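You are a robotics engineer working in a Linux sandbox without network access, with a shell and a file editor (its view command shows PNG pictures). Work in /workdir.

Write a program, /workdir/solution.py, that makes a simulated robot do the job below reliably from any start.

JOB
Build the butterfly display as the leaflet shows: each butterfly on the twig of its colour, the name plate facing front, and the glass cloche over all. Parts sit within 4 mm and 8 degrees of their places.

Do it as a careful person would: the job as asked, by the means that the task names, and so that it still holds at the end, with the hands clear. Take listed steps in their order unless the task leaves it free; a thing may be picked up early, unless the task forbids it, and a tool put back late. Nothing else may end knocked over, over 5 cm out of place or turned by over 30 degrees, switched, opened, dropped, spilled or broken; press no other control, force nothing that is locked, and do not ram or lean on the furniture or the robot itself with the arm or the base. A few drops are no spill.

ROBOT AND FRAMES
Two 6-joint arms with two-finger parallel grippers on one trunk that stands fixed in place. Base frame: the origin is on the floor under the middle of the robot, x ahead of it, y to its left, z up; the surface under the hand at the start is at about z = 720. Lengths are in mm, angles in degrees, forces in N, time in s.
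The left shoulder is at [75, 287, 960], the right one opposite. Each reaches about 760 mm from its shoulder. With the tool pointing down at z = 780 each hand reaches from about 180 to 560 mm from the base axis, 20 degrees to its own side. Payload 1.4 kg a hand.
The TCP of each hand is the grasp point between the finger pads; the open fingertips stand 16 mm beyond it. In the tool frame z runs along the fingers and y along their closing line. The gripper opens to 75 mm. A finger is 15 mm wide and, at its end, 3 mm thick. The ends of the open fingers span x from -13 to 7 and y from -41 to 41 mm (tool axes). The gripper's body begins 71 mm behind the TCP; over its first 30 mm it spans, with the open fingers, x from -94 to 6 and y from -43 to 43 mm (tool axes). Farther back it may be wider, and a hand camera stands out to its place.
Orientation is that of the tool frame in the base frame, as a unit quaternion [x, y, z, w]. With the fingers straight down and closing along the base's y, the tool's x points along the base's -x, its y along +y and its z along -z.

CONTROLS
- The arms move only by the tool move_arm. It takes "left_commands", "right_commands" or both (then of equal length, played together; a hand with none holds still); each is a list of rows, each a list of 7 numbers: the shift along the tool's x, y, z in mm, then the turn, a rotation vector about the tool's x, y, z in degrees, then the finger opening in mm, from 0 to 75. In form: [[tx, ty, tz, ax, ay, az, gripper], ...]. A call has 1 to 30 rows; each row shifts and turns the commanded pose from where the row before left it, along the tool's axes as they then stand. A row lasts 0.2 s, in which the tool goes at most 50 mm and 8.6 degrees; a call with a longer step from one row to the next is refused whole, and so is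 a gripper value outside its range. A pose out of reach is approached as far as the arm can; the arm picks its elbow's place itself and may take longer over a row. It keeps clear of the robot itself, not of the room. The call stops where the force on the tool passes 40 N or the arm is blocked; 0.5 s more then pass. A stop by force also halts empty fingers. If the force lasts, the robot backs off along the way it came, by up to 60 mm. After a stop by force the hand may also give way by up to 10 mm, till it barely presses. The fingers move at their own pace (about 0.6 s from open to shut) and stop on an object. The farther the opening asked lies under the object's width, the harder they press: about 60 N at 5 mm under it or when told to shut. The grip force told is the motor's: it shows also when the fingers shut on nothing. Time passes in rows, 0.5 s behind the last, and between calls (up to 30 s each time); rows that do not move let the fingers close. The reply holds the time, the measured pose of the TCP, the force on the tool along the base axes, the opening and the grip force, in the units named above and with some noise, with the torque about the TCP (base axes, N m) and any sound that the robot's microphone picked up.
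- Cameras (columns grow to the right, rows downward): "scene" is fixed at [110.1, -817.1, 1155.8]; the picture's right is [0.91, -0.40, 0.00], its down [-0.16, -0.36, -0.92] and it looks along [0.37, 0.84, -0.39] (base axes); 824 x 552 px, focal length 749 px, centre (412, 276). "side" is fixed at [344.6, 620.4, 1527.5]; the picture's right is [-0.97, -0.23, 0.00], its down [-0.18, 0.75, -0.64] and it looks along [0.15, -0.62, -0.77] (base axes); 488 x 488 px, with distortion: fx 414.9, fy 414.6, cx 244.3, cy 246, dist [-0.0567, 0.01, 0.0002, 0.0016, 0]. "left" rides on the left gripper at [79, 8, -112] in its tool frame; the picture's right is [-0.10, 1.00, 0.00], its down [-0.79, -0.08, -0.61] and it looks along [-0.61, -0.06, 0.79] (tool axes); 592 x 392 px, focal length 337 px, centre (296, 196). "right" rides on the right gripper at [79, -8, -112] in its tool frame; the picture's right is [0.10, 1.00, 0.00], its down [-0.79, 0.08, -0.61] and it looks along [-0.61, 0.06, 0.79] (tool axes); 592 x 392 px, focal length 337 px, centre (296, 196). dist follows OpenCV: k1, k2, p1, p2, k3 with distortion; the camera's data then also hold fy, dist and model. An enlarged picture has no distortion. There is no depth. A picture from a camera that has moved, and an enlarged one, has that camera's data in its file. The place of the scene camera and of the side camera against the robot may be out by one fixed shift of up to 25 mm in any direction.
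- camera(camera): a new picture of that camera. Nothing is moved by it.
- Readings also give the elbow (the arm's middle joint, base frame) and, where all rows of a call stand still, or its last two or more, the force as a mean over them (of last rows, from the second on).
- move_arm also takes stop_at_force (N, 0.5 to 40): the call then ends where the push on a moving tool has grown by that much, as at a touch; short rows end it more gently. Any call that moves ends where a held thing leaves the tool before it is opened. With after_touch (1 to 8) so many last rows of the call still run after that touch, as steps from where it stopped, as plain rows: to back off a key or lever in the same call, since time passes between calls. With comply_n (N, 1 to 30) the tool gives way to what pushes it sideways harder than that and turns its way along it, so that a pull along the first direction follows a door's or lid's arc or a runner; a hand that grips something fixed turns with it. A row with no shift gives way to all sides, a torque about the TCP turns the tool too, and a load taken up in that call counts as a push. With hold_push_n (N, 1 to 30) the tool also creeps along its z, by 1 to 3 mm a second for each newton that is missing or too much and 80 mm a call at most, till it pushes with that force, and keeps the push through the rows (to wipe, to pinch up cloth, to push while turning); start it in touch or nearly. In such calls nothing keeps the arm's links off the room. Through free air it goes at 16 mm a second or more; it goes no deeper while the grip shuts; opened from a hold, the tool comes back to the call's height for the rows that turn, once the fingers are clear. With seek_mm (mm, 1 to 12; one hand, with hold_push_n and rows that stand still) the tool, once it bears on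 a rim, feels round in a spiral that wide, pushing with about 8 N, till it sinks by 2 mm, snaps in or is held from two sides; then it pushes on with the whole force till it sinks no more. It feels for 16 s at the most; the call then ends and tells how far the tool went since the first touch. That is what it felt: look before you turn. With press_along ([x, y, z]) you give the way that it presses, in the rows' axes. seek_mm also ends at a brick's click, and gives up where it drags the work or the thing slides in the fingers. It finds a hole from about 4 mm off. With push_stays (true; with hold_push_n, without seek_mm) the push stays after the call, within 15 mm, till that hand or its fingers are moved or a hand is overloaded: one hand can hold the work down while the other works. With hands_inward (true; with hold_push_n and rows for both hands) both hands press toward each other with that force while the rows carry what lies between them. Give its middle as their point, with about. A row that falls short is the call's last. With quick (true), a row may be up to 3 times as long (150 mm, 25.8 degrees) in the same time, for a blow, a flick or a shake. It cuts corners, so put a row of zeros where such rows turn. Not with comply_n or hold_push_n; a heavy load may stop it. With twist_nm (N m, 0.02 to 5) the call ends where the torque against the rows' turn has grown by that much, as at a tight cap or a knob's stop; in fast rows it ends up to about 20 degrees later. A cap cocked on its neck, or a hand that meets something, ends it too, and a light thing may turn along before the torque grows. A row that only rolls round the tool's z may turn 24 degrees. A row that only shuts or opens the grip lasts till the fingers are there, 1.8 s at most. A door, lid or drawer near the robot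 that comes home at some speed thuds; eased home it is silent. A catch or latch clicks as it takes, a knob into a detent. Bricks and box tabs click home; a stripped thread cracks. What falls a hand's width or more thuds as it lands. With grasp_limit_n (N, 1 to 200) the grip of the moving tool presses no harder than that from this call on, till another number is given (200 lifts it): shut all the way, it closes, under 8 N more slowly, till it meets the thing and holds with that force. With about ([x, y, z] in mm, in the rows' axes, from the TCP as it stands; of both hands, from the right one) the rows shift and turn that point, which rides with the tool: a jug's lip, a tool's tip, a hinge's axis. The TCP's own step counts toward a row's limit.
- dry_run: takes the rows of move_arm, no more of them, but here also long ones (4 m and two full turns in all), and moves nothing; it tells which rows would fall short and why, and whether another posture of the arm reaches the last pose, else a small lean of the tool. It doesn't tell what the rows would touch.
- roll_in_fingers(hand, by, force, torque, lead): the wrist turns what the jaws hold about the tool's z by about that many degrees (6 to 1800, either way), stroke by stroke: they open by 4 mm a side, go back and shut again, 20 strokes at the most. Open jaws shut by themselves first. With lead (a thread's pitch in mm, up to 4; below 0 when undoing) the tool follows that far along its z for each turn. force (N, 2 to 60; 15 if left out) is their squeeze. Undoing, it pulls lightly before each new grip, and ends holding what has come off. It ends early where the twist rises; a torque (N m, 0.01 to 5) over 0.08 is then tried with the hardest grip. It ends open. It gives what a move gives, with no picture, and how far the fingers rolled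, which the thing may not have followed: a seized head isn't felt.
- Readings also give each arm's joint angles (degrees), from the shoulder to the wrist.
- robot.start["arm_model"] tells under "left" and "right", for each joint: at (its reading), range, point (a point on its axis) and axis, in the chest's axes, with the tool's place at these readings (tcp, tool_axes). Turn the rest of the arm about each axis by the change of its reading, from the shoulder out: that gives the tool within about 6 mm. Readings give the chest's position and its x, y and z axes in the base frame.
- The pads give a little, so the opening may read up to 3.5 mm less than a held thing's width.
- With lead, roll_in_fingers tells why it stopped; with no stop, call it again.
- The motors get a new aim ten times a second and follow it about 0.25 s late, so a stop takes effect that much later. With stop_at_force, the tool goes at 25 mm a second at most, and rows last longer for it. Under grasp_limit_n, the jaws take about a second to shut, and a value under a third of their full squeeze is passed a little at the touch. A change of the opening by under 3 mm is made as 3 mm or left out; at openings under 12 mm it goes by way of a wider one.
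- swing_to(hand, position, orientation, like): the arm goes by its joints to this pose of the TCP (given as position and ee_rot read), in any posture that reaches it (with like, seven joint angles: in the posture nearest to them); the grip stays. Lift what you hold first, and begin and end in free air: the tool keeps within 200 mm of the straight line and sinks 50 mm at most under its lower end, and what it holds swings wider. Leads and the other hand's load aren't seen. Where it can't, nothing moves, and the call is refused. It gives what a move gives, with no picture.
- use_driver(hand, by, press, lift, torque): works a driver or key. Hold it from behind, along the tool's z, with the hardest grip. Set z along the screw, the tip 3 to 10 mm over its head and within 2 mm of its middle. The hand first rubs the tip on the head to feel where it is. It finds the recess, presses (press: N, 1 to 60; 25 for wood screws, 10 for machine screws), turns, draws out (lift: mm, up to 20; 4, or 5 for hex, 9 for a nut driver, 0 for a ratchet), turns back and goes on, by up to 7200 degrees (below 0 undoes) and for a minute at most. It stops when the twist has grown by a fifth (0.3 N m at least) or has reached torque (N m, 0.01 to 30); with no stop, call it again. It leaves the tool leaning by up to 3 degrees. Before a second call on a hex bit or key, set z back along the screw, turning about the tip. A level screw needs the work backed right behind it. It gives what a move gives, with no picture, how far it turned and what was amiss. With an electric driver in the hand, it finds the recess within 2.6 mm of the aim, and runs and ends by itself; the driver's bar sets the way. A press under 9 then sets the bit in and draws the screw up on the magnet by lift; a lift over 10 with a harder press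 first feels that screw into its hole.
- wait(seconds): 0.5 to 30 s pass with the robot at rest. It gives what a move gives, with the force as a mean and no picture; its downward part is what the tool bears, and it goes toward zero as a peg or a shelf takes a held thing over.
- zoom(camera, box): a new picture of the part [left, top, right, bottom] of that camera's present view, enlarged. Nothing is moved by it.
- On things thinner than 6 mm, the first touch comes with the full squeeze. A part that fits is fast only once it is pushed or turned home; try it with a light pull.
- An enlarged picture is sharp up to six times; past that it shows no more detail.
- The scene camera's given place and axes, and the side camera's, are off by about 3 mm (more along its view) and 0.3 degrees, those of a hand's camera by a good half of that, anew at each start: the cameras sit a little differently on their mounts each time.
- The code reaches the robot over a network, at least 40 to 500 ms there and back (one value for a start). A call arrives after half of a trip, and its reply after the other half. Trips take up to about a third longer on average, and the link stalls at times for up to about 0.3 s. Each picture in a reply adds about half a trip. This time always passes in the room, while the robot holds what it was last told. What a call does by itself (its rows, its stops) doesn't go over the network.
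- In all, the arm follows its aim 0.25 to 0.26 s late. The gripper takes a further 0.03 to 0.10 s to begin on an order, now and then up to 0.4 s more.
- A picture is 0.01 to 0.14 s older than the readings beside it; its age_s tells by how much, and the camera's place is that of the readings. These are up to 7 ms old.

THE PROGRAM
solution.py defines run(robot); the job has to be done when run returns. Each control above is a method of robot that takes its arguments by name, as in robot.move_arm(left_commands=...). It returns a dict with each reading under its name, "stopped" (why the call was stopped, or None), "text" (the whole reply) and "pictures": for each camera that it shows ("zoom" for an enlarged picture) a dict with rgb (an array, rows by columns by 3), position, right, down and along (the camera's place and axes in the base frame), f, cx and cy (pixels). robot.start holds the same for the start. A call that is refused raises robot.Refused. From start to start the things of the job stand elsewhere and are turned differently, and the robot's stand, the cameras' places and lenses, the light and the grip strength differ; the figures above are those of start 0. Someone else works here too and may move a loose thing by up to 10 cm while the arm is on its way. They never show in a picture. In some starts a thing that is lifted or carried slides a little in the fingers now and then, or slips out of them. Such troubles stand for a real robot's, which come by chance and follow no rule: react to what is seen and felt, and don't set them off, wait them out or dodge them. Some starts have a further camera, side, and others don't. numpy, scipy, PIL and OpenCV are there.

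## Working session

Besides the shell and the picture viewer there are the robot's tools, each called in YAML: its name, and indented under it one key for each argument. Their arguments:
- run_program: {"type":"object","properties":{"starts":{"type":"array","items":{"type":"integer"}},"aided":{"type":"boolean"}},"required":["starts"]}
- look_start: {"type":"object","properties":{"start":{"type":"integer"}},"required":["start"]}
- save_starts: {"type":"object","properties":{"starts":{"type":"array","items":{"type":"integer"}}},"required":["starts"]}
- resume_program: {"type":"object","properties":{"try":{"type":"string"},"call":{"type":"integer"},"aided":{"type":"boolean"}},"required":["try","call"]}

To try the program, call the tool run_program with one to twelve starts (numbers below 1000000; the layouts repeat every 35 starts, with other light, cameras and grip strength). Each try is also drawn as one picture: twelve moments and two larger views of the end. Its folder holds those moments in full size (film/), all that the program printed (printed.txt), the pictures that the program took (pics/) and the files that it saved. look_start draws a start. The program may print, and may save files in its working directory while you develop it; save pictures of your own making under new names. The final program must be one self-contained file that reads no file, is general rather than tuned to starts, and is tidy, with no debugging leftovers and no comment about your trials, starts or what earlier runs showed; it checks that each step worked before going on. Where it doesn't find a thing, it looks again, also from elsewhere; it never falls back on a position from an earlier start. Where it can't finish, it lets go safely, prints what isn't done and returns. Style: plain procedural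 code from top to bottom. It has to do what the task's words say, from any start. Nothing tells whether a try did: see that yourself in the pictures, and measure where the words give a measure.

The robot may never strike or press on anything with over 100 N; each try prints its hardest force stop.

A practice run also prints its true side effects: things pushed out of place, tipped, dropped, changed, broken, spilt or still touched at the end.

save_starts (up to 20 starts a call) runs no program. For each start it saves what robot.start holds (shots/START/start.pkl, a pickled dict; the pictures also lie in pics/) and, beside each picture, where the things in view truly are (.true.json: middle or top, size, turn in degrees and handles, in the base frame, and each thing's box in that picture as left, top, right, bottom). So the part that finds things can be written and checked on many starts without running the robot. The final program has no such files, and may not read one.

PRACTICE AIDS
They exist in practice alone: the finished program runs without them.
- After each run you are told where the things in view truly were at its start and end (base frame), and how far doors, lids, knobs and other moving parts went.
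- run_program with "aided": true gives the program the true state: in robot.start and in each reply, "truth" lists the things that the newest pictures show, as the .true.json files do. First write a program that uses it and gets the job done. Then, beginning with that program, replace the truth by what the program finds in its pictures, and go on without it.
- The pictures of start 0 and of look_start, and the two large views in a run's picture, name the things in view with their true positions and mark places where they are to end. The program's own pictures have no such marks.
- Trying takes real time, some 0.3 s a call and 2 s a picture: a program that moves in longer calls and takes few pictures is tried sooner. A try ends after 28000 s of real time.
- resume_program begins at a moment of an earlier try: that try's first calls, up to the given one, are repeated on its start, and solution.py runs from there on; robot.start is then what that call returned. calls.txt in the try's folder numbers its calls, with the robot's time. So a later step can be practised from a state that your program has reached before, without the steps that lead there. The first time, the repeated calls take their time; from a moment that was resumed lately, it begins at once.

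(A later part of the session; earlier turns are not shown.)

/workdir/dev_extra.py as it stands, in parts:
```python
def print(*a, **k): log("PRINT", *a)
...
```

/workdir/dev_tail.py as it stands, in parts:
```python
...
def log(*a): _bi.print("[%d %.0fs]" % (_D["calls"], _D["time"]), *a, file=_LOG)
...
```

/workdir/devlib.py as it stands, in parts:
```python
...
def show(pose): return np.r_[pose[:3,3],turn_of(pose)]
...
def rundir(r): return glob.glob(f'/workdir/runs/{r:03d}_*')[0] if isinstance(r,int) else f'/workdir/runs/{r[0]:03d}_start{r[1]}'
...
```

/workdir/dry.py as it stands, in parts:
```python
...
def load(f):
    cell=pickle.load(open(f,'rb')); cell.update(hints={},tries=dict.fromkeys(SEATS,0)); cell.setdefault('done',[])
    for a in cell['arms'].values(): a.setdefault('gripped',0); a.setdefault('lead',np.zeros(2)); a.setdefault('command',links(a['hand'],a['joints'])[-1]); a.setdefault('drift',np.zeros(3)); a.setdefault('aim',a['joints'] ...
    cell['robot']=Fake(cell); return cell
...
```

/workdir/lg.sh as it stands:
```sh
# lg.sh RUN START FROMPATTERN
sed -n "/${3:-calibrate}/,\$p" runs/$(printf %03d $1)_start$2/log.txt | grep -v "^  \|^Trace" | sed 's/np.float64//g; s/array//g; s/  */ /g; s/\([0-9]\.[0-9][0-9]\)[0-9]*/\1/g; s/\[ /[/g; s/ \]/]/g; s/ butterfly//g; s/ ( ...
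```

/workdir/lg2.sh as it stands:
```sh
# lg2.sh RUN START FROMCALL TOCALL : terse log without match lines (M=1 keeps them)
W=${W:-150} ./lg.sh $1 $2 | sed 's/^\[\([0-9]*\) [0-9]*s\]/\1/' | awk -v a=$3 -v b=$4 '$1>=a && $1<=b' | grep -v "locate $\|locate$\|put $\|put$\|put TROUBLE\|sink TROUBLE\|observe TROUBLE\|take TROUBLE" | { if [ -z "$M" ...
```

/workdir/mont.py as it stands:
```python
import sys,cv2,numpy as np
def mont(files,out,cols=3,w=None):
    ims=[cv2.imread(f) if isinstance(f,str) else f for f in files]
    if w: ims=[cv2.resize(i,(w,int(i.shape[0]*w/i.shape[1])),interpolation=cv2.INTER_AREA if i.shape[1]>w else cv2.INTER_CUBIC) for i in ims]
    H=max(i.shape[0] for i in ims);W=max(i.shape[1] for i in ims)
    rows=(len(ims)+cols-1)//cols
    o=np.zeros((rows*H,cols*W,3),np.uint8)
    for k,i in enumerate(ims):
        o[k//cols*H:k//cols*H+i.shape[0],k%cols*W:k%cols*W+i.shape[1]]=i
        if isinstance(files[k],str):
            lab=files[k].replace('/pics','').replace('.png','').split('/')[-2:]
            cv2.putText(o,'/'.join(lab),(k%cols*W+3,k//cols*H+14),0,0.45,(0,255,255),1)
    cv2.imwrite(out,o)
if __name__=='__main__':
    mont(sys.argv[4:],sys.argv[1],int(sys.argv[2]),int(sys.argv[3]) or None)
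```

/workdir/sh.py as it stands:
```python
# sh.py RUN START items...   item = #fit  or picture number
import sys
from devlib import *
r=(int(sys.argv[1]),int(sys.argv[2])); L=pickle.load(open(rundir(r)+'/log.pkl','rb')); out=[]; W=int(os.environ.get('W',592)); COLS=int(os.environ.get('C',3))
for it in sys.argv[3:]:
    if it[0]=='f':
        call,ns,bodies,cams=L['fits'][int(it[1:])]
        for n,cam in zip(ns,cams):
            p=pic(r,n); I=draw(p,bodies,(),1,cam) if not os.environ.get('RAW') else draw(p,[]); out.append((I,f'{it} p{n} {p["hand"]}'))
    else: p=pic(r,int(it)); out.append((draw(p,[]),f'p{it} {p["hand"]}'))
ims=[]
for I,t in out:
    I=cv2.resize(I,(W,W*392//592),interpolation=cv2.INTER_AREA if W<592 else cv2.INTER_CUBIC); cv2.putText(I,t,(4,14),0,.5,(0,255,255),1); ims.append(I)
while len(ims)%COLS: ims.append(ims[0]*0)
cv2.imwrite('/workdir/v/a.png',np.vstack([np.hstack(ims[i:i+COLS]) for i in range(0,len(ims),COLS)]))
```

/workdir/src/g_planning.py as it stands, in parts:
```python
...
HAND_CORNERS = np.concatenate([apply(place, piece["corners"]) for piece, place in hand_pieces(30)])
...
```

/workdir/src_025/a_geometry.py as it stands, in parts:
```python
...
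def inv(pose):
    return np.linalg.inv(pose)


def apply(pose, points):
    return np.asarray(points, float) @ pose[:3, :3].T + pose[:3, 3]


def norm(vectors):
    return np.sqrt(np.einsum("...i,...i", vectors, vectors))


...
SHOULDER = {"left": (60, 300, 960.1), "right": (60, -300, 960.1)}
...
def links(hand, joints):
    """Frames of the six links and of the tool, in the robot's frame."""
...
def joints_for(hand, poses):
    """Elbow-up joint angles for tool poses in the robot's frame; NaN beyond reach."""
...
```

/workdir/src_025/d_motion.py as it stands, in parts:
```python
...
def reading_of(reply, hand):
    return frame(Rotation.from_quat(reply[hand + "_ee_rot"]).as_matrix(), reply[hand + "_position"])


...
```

```bash
cd /workdir && export OMP_NUM_THREADS=1 && cat > t2.py <<'E'
exec(open('/workdir/devlib.py').read())
for s,h0,rng in ((11,None,(50,110)),(22,None,(50,80)),(22,'left',(285,330)),(24,'left',(200,240))):
    L=pickle.load(open(rundir((25,s))+'/log.pkl','rb'))['moves']; print('start',s)
    for c,h,k,r,cmd in L:
        if rng[0]<=c<=rng[1] and h==(h0 or h) and h=='left':
            d=inv(reading_of(r,h))@cmd; print(c,h[0],len(k[h+'_commands']),show(d).round(1),(joints_for(h,cmd)-joints_for(h,reading_of(r,h))).round(1),'OUT '+r['text'].split('short by')[1][:25]+str(joints_for(h,cmd).round()) if 'out of reach' in r['text'] else '')
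E
python3 t2.py | cut -c1-190 | awk 'NR<=16 || (NR>=32 && NR<=62)'; grep -c " ! " runs/025_start*/log.txt
```

```text
start 11
50 l 14 [ 0.6 -0.2  2.2 -0.4 -0.1  0.2] [ 0.1  0.6 -0.6  0.4  0.1  0. ] 
52 l 6 [ 0.1  1.6 -1.6 -0.1 -0.1 -0.3] [-0.3 -0.2  0.   0.4  0.  -0.6] 
54 l 8 [-0.2 -1.  -2.1  0.4  0.1  0.2] [ 0.1  0.  -0.5  0.2 -0.3  0.3] 
56 l 7 [-1.3  1.2 -0.7  0.1 -0.1 -0.4] [ 0.3 -0.3  0.1  0.1  0.1 -0. ] 
58 l 11 [13.2 15.4 10.8  0.8 -3.4 11. ] [ 0.6 -7.   6.7 -3.3 -0.  11.8] OUT  13.0 mm and 7.0 degrees)[  3. -35. 146.  51.   4.  -9.]
60 l 5 [-5.5 -1.7 -2.3  0.4 -0.7 -1.1] [ 0.1  0.1 -0.9  0.1 -0.3 -0.9] 
62 l 9 [ 0.   0.3 -1.1 -0.1 -1.  -0.9] [ 0.6 -0.2  0.2 -0.2 -0.9 -0.4] 
76 l 20 [ 4.8  5.2 -3.6 -0.  -0.5 -1.1] [ 0.8  1.2 -3.2  1.8 -0.3 -0.2] 
78 l 16 [-7.8  1.2 -2.3 -0.1 -0.7 -1.3] [ 0.5 -0.3 -0.9  0.5  0.2 -0.7] 
80 l 9 [-7.1 -4.6 -2.5 -0.2  0.1 -1.3] [ 0.5  0.5 -2.4  1.8 -0.1 -0.9] 
82 l 15 [-6.8  3.9 -2.4 -0.3 -0.6 -1.3] [ 0.6 -0.1 -1.1  0.6  0.  -0.7] 
83 l 5 [-10.7   2.3  -5.4   0.   -1.1  -1.2] [ 0.5 -0.6 -1.3  0.8 -0.3 -0.7] 
84 l 3 [-7.   1.9 -3.9 -0.1 -0.7 -1. ] [ 0.4 -0.4 -0.9  0.6 -0.1 -0.6] 
86 l 6 [-8.6  2.2 -1.7 -0.  -0.7 -0.9] [ 0.4  0.1 -1.5  0.7 -0.2 -0.5] 
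88 l 4 [-8.6  2.7 -2.1 -0.1 -0.8 -0.9] [ 0.4 -0.  -1.3  0.6 -0.1 -0.5] 
50 l 8 [ 0.1 -0.9  2.8  0.1 -0.3  0. ] [ 0.1  0.2  0.3 -0.6  0.3  0.1] 
52 l 7 [-1.7 -1.7 -2.   0.2  0.2 -0.5] [ 0.3 -0.2 -0.3  0.1 -0.1 -0.1] 
54 l 10 [-0.2 -0.  -0.   0.2 -0.3  0.5] [-0.1 -0.2  0.2 -0.3  0.1  0.5] 
56 l 10 [-0.9 -1.9 -1.7 -0.1  0.2 -0.2] [ 0.2  0.4 -0.8  0.4 -0.2 -0. ] 
58 l 11 [ 6.6 14.5  6.2  2.1 -3.9 11.3] [ 2.6 -6.9  5.  -2.5 -1.9 13.9] OUT  4.0 mm and 2.0 degrees)
[ -7. -44. 146.  54.   2.  -9.]
60 l 6 [-3.3 -0.4  1.  -0.1 -0.2 -0.1] [-0.1  0.6 -0.5 -0.3  0.1 -0.2] 
62 l 9 [ 2.6  1.  -0.   0.  -0.2  0. ] [ 0.6  0.3  0.   0.  -0.2  0.7] 
76 l 6 [ 3.1 -0.8  0.   0.  -0.1 -0. ] [ 0.4  0.   0.5 -0.2 -0.1  0.4] 
78 l 9 [ 2.4 -1.9  1.2  0.2  0.1  0.1] [ 0.3 -0.   0.5 -0.3  0.2  0.4] 
80 l 14 [-0.3  1.5  0.7  0.  -0.1 -0.2] [ 0.2  0.3 -0.2 -0.1 -0.2 -0. ] 
start 22
295 l 14 [ 57.7 -14.1 -18.2   3.7  -5.1   1.5] [-13.3   2.    3.7  -0.2   5.6 -12.3] OUT  43.0 mm and 4.0 degrees)[-101.    8.  101.   70.   42.  -91.]
325 l 13 [-3.5 -1.4 -3.6 -0.2 -0.3  0.1] [-0.5  0.4 -1.5  0.8  0.6 -0.3] 
start 24
208 l 14 [ 61.6 -16.7 -23.    4.8  -5.1   1.4] [-14.1   2.3   3.2  -0.4   6.2 -12.6] OUT  7.0 mm and 1.0 degrees)
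[-101.    8.  101.   68.   43.  -92.]
232 l 15 [ 1.8  4.4  4.7 -0.4  0.2  0.3] [ 0.3  0.1  0.8 -0.6 -0.   0.4] 
234 l 5 [-0.   3.  -1.6 -0.1 -0.1 -0.2] [ 0.2 -0.9  1.4 -0.6  0.1 -0.1] 
236 l 6 [ 4.   3.1  4.8 -0.8 -0.   0.1] [-0.1  0.2  1.1 -0.4  0.3 -0.4] 
runs/025_start11/log.txt:1
runs/025_start14/log.txt:2
runs/025_start21/log.txt:0
runs/025_start22/log.txt:2
runs/025_start24/log.txt:1
runs/025_start4/log.txt:1
```

```bash
cd /workdir && export OMP_NUM_THREADS=1 && cat > t2.py <<'E'
exec(open('/workdir/devlib.py').read())
ok=[]
for d in sorted(glob.glob('runs/02[0-5]_start*/log.pkl')):
    L=pickle.load(open(d,'rb'))['moves']
    for m in L:
        c,h,k,r=m[:4]
        T=reading_of(r,h); X=apply(T,HAND_CORNERS); j=joints_for(h,T); w=links(h,j)[3][:3,3]
        f=np.r_[X[:,0].min(),norm(X-SHOULDER[h]).min(),norm(X-(0,0,960)).min(),norm(X[:,:2]).min(),T[:3,3],j]
        if "robot's body" in r['text']: print(d[5:16],h,f.round())
        elif 'out of reach' in r['text']: print(d[5:16],r['text'].split('out of reach')[1][35:130].replace('\n',' '),j.round())
        else: ok.append(f)
ok=np.array(ok); print(len(ok))
for k in range(4): print(k); print(ok[np.argsort(ok[:,k])[[0,3,10,30]]].round())
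E
python3 t2.py | cut -c1-190
```

```text
020_start0/  row 1 (row 1: joint 6 at its end (1 is at the shoulder); short by 6.0 mm and 1.0 degrees) righ [ -21.   60.   66.   37.  -34. -117.]
020_start7/ right [   6.   72.  269.  257.  162. -257.  985.   21.  -54.  134.   72.    2.   -3.]
020_start7/ right [  77.   43.  295.  288.  239. -251.  954.   11.  -45.  142.   48.    9.  -15.]
020_start7/  row 17 (row 17: joint 4 at its end (1 is at the shoulder); short by 10.0 mm and 2.0 degrees) r [ -3.  11.  75.  86.  20. -99.]
020_start7/ right [  77.   45.  292.  285.  237. -246.  958.   12.  -44.  141.   49.    9.  -14.]
020_start7/  row 5 (row 5: joint 4 at its end (1 is at the shoulder); short by 34.0 mm and 4.0 degrees) rig [ -14.    2.   81.   87.   30. -107.]
020_start7/ right [  63.   39.  287.  277.  227. -246.  976.   14.  -51.  140.   53.    7.  -13.]
020_start7/  row 4 (row 4: joint 4 at its end (1 is at the shoulder); short by 5.0 mm and 2.0 degrees) righ [-18.  39.  65.  55.   4. -18.]
021_start0/ right [  91.   60.  299.  296.  236. -293.  932.   -1.  -29.  137.   55.    4.   -4.]
021_start13 left [-80. 258.  70.   8.  90.  -1. 988. -96.   2. 103.  70.  36. -78.]
021_start13 left [-80. 258.  69.   8.  90.  -1. 987. -96.   2. 103.  70.  36. -78.]
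021_start13 left [-80. 258.  69.   8.  90.  -1. 987. -96.   2. 103.  70.  36. -78.]
021_start13 left [-80. 258.  69.   8.  90.  -1. 987. -96.   2. 103.  70.  36. -78.]
021_start13 left [-80. 258.  69.   8.  90.  -1. 987. -96.   2. 103.  70.  36. -78.]
021_start13 left [-78. 259.  68.   8.  92.  -2. 988. -96.   2. 102.  69.  36. -78.]
021_start13 left [ 91.  54. 256. 251. 247. 291. 917.   1. -33. 143.  46.   1. -19.]
025_start11 left [ 88.  50. 260. 250. 226. 303. 918.   3. -28. 139.  54.   4. -21.]
025_start14 left [ -35.  297.   74.    5.  137.  -32. 1020.  -88.    9.   88.   75.   37.  -76.]
025_start22 left [ 63.  41. 236. 229. 212. 269. 928.  -9. -37. 141.  56.   4. -22.]
025_start22 left [-33. 277.  52.  11. 138. -12. 992. -87.   6.  98.  70.  36. -79.]
025_start24 left [-31. 284.  49.  10. 140. -21. 992. -87.   6.  98.  68.  37. -80.]
025_start4/ left [ -32.  273.   92.    5.  141.   11. 1041.  -88.    0.   93.   81.   39.  -91.]
8377
0
[[ -32.  191.   65.   35.  135.  -88.  987.   84.  -12.  114.   79.  -32.   96.]
 [ -23.  228.  100.   39.  145.   44. 1027.  -83.   -5.  100.   77.   32.  -68.]
 [  -5.  202.   93.   43.  171. -103. 1028.   81.  -13.  108.   85.  -42.   94.]
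 [  41.  150.  179.  141.  196. -156. 1019.   52.  -26.  116.   72.  -17.   48.]]
1
[[  62.   38.  276.  270.  216. -236.  969.   19.  -48.  139.   55.    7.  -14.]
 [  66.   59.  289.  274.  232. -241.  991.   16.  -47.  135.   55.    5.   -8.]
 [  -2.   68.  236.  213.  165. -217. 1001.   52.  -50.  131.   71.  -19.   32.]
 [ 103.  105.  243.  237.  264. -178.  967.   34.  -25.  129.   47.   -7.    9.]]
2
[[ -5. 247.  22.   7. 174.  -9. 972. -87.  -4. 118.  44.  48. -65.]
 [ 24. 281.  29.  29. 201. -16. 968. -85.   7. 108.  55.  55. -79.]
 [ 39. 230.  54.  50. 213. -56. 938.  73.  -2. 119.  57. -40.  83.]
 [ 62. 186. 102.  88. 214.  92. 918. -57.  -8. 126.  49.  18. -58.]]
3
[[   0.  259.  103.    6.  174.  -34. 1054.   82.   -5.   96.   78.  -41.   81.]
 [ -23.  235.   26.   20.  156.   13. 1006.  -93.   -8.  115.   57.   54.  -74.]
 [  12.  323.   36.   34.  189.  -62.  978.  -87.   16.   95.   61.   55.  -84.]
 [  72.  270.  121.   80.  248.  -34. 1019.   69.    3.   97.   69.  -42.   73.]]
```

```bash
cd /workdir && export OMP_NUM_THREADS=1 && W=440 C=4 python3 sh.py 25 22 f24 f26 f28 f30; W=200 ./lg2.sh 25 21 75 130 | cut -c1-120; grep -hE "PRINT|ABORT" runs/025_start4/log.txt runs/025_start21/log.txt runs/025_start11/log.txt | cut -c1-150
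```

```text
75 guesses lower branch [0.72 0.19 0.15 0.14 0.11] (([-190., 174., -22.]), 'tilt 47')
75 guesses upper branch [0.83 0.23 0.18 0.16 0.15] (([22., 175., -9.]), 'tilt 47')
75 guesses name plate [0.78] (([-140., -0., -18.]), 'tilt 1')
75 guesses green [0.66 0.64 0.63 0.51 0.46 0.34 0.33 0.31 0.3 0.28 0.27 0.2 0.16 0.1 0.09] (([55., -140., -4.]), 'tilt 2
75 guesses white [0.72 0.18 0.16 0.15 0.14] (([-95., -305., -3.]), 'tilt 0')
75 guesses orange [0.6 0.6 0.59 0.44 0.42 0.32 0.32 0.31 0.28 0.26 0.18 0.09 0.09 0.08 0.08] (([55., -290., -4.]), 'tilt
75 guesses blue [0.62 0.61 0.61 0.61 0.61 0.44 0.34 0.31 0.25 0.16 0.09 0.09 0.08] (([-20., -260., -4.]), 'tilt 1')
75 guesses purple [0.74 0.11 0.09 0.09 0.08] (([-20., -185., -4.]), 'tilt 0')
75 guesses teal [0.68 0.67 0.67 0.67 0.66 0.44 0.35 0.31 0.31 0.24 0.15 0.11 0.08 0.07] (([-19., -335., -3.]), 'tilt 1')
75 guesses pink [0.72 0.14 0.11 0.09 0.08] (([-95., -230., -4.]), 'tilt 1')
75 guesses red [0.59 0.59 0.58 0.38 0.38 0.3 0.3 0.27 0.25 0.24 0.17 0.09 0.09 0.08 0.08] (([55., -215., -4.]), 'tilt 0'
75 guesses yellow [0.71 0.71 0.67 0.67 0.67 0.11 0.09 0.09 0.08] (([-95., -381., -4.]), 'tilt 0')
75 guesses toadstool [0.8 0.78 0.73 0.44 0.22] (([-54., 333., -22.]), 'tilt 1')
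75 guesses snail [0.86 0.78] (([-94., 479., -31.]), 'tilt 85')
75 guesses fir cone [0.92 0.92 0.91 0.61 0.55] (([-82., 226., -15.]), 'tilt 1')
75 ===== fir cone
81 is_seated fir cone False [-48.6 269.8 -27.2 0. -0. 89.7]
81 plan fir cone merit -0 left [1 -1 20] y-20 p30
85 is_seated fir cone False [-48.5 269. -28.1 -0. -0. 89.7]
90 take width 19.4
95 #4 base s0.96 tilt 0.0 yaw 0.0
95 fit_held #5 s0.81 d[1.5 0. 1.1 -0.6 -1. -0.3]
95 off [0.8 0.6 22.4 -0.7 -0.7 -0.2]
100 #6 base s0.94 tilt 0.0 yaw 0.0
100 fit_held #7 s0.74 d[0.1 -0. -0.5 0.7 1.5 -0.]
100 off [0.5 1. 12.5 0.9 1.5 0.1]
103 #8 base s0.95 tilt 0.0 yaw 0.0
103 fit_held #9 s0.73 d[0.2 0.4 0.4 0.3 -0.3 0.4]
103 off [-1.4 -0. 13.1 0.4 -0.4 0.4]
109 #10 base s0.94 tilt 0.0 yaw 0.0
109 fit_held #11 s0.59 d[-0.9 -2.2 -1. -3.9 0.6 -0.2]
109 PRINT fir cone: it does not sit in the fingers as expected; trying again
111 plan fir cone merit 0 left [1 0 19] y-20 p30
116 #12 base s0.95 tilt 0.0 yaw 0.0
116 fit_held #13 s0.77 d[-0.2 -0.3 -0.2 0.1 -0.7 -0.1]
116 off [0.8 -0.1 22.5 -0. -0.7 -0.1]
119 #14 base s0.95 tilt 0.0 yaw 0.0
119 fit_held #15 s0.75 d[-0.1 0.1 0.2 -0.3 -0.1 -0.2]
119 off [0.1 0. 12. -0.3 -0.6 -0.3]
122 #16 base s0.87 tilt 0.0 yaw 0.0
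122 fit_held #17 s0.76 d[0.3 -0.2 0.6 -1.9 -2.3 -1.5]
122 off [0.5 0.3 3.9 -2.2 -3. -1.8]
125 #18 base s0.93 tilt 0.0 yaw 0.0
125 fit_held #19 s0.75 d[-1.3 -0.1 -1. -0.1 4.3 1.]
125 off [-1.6 0.5 -1. -0.1 4.4 1.2]
125 sink [0.4 0.9 0.]
130 #20 base s0.94 tilt 0.0 yaw 0.0
130 is_seated fir cone True [1.2 0.5 -0.9 0.9 -2.3 -29.8]
130 ===== snail
[756 1240s] PRINT red butterfly: it does not go in; trying again
[913 1504s] PRINT The display is complete.
[913 1504s] PRINT calls 913 robot time 1504 real 1680 cpu 166 rss 485
[109 198s] PRINT fir cone: it does not sit in the fingers as expected; trying again
[381 606s] PRINT white butterfly: it does not go in; trying again
[398 627s] PRINT white butterfly: it does not go in; trying again
[906 1390s] PRINT The display is complete.
[906 1390s] PRINT calls 906 robot time 1390 real 1613 cpu 200 rss 500
[857 1525s] PRINT The display is complete.
[857 1525s] PRINT calls 857 robot time 1525 real 1748 cpu 181 rss 511
```

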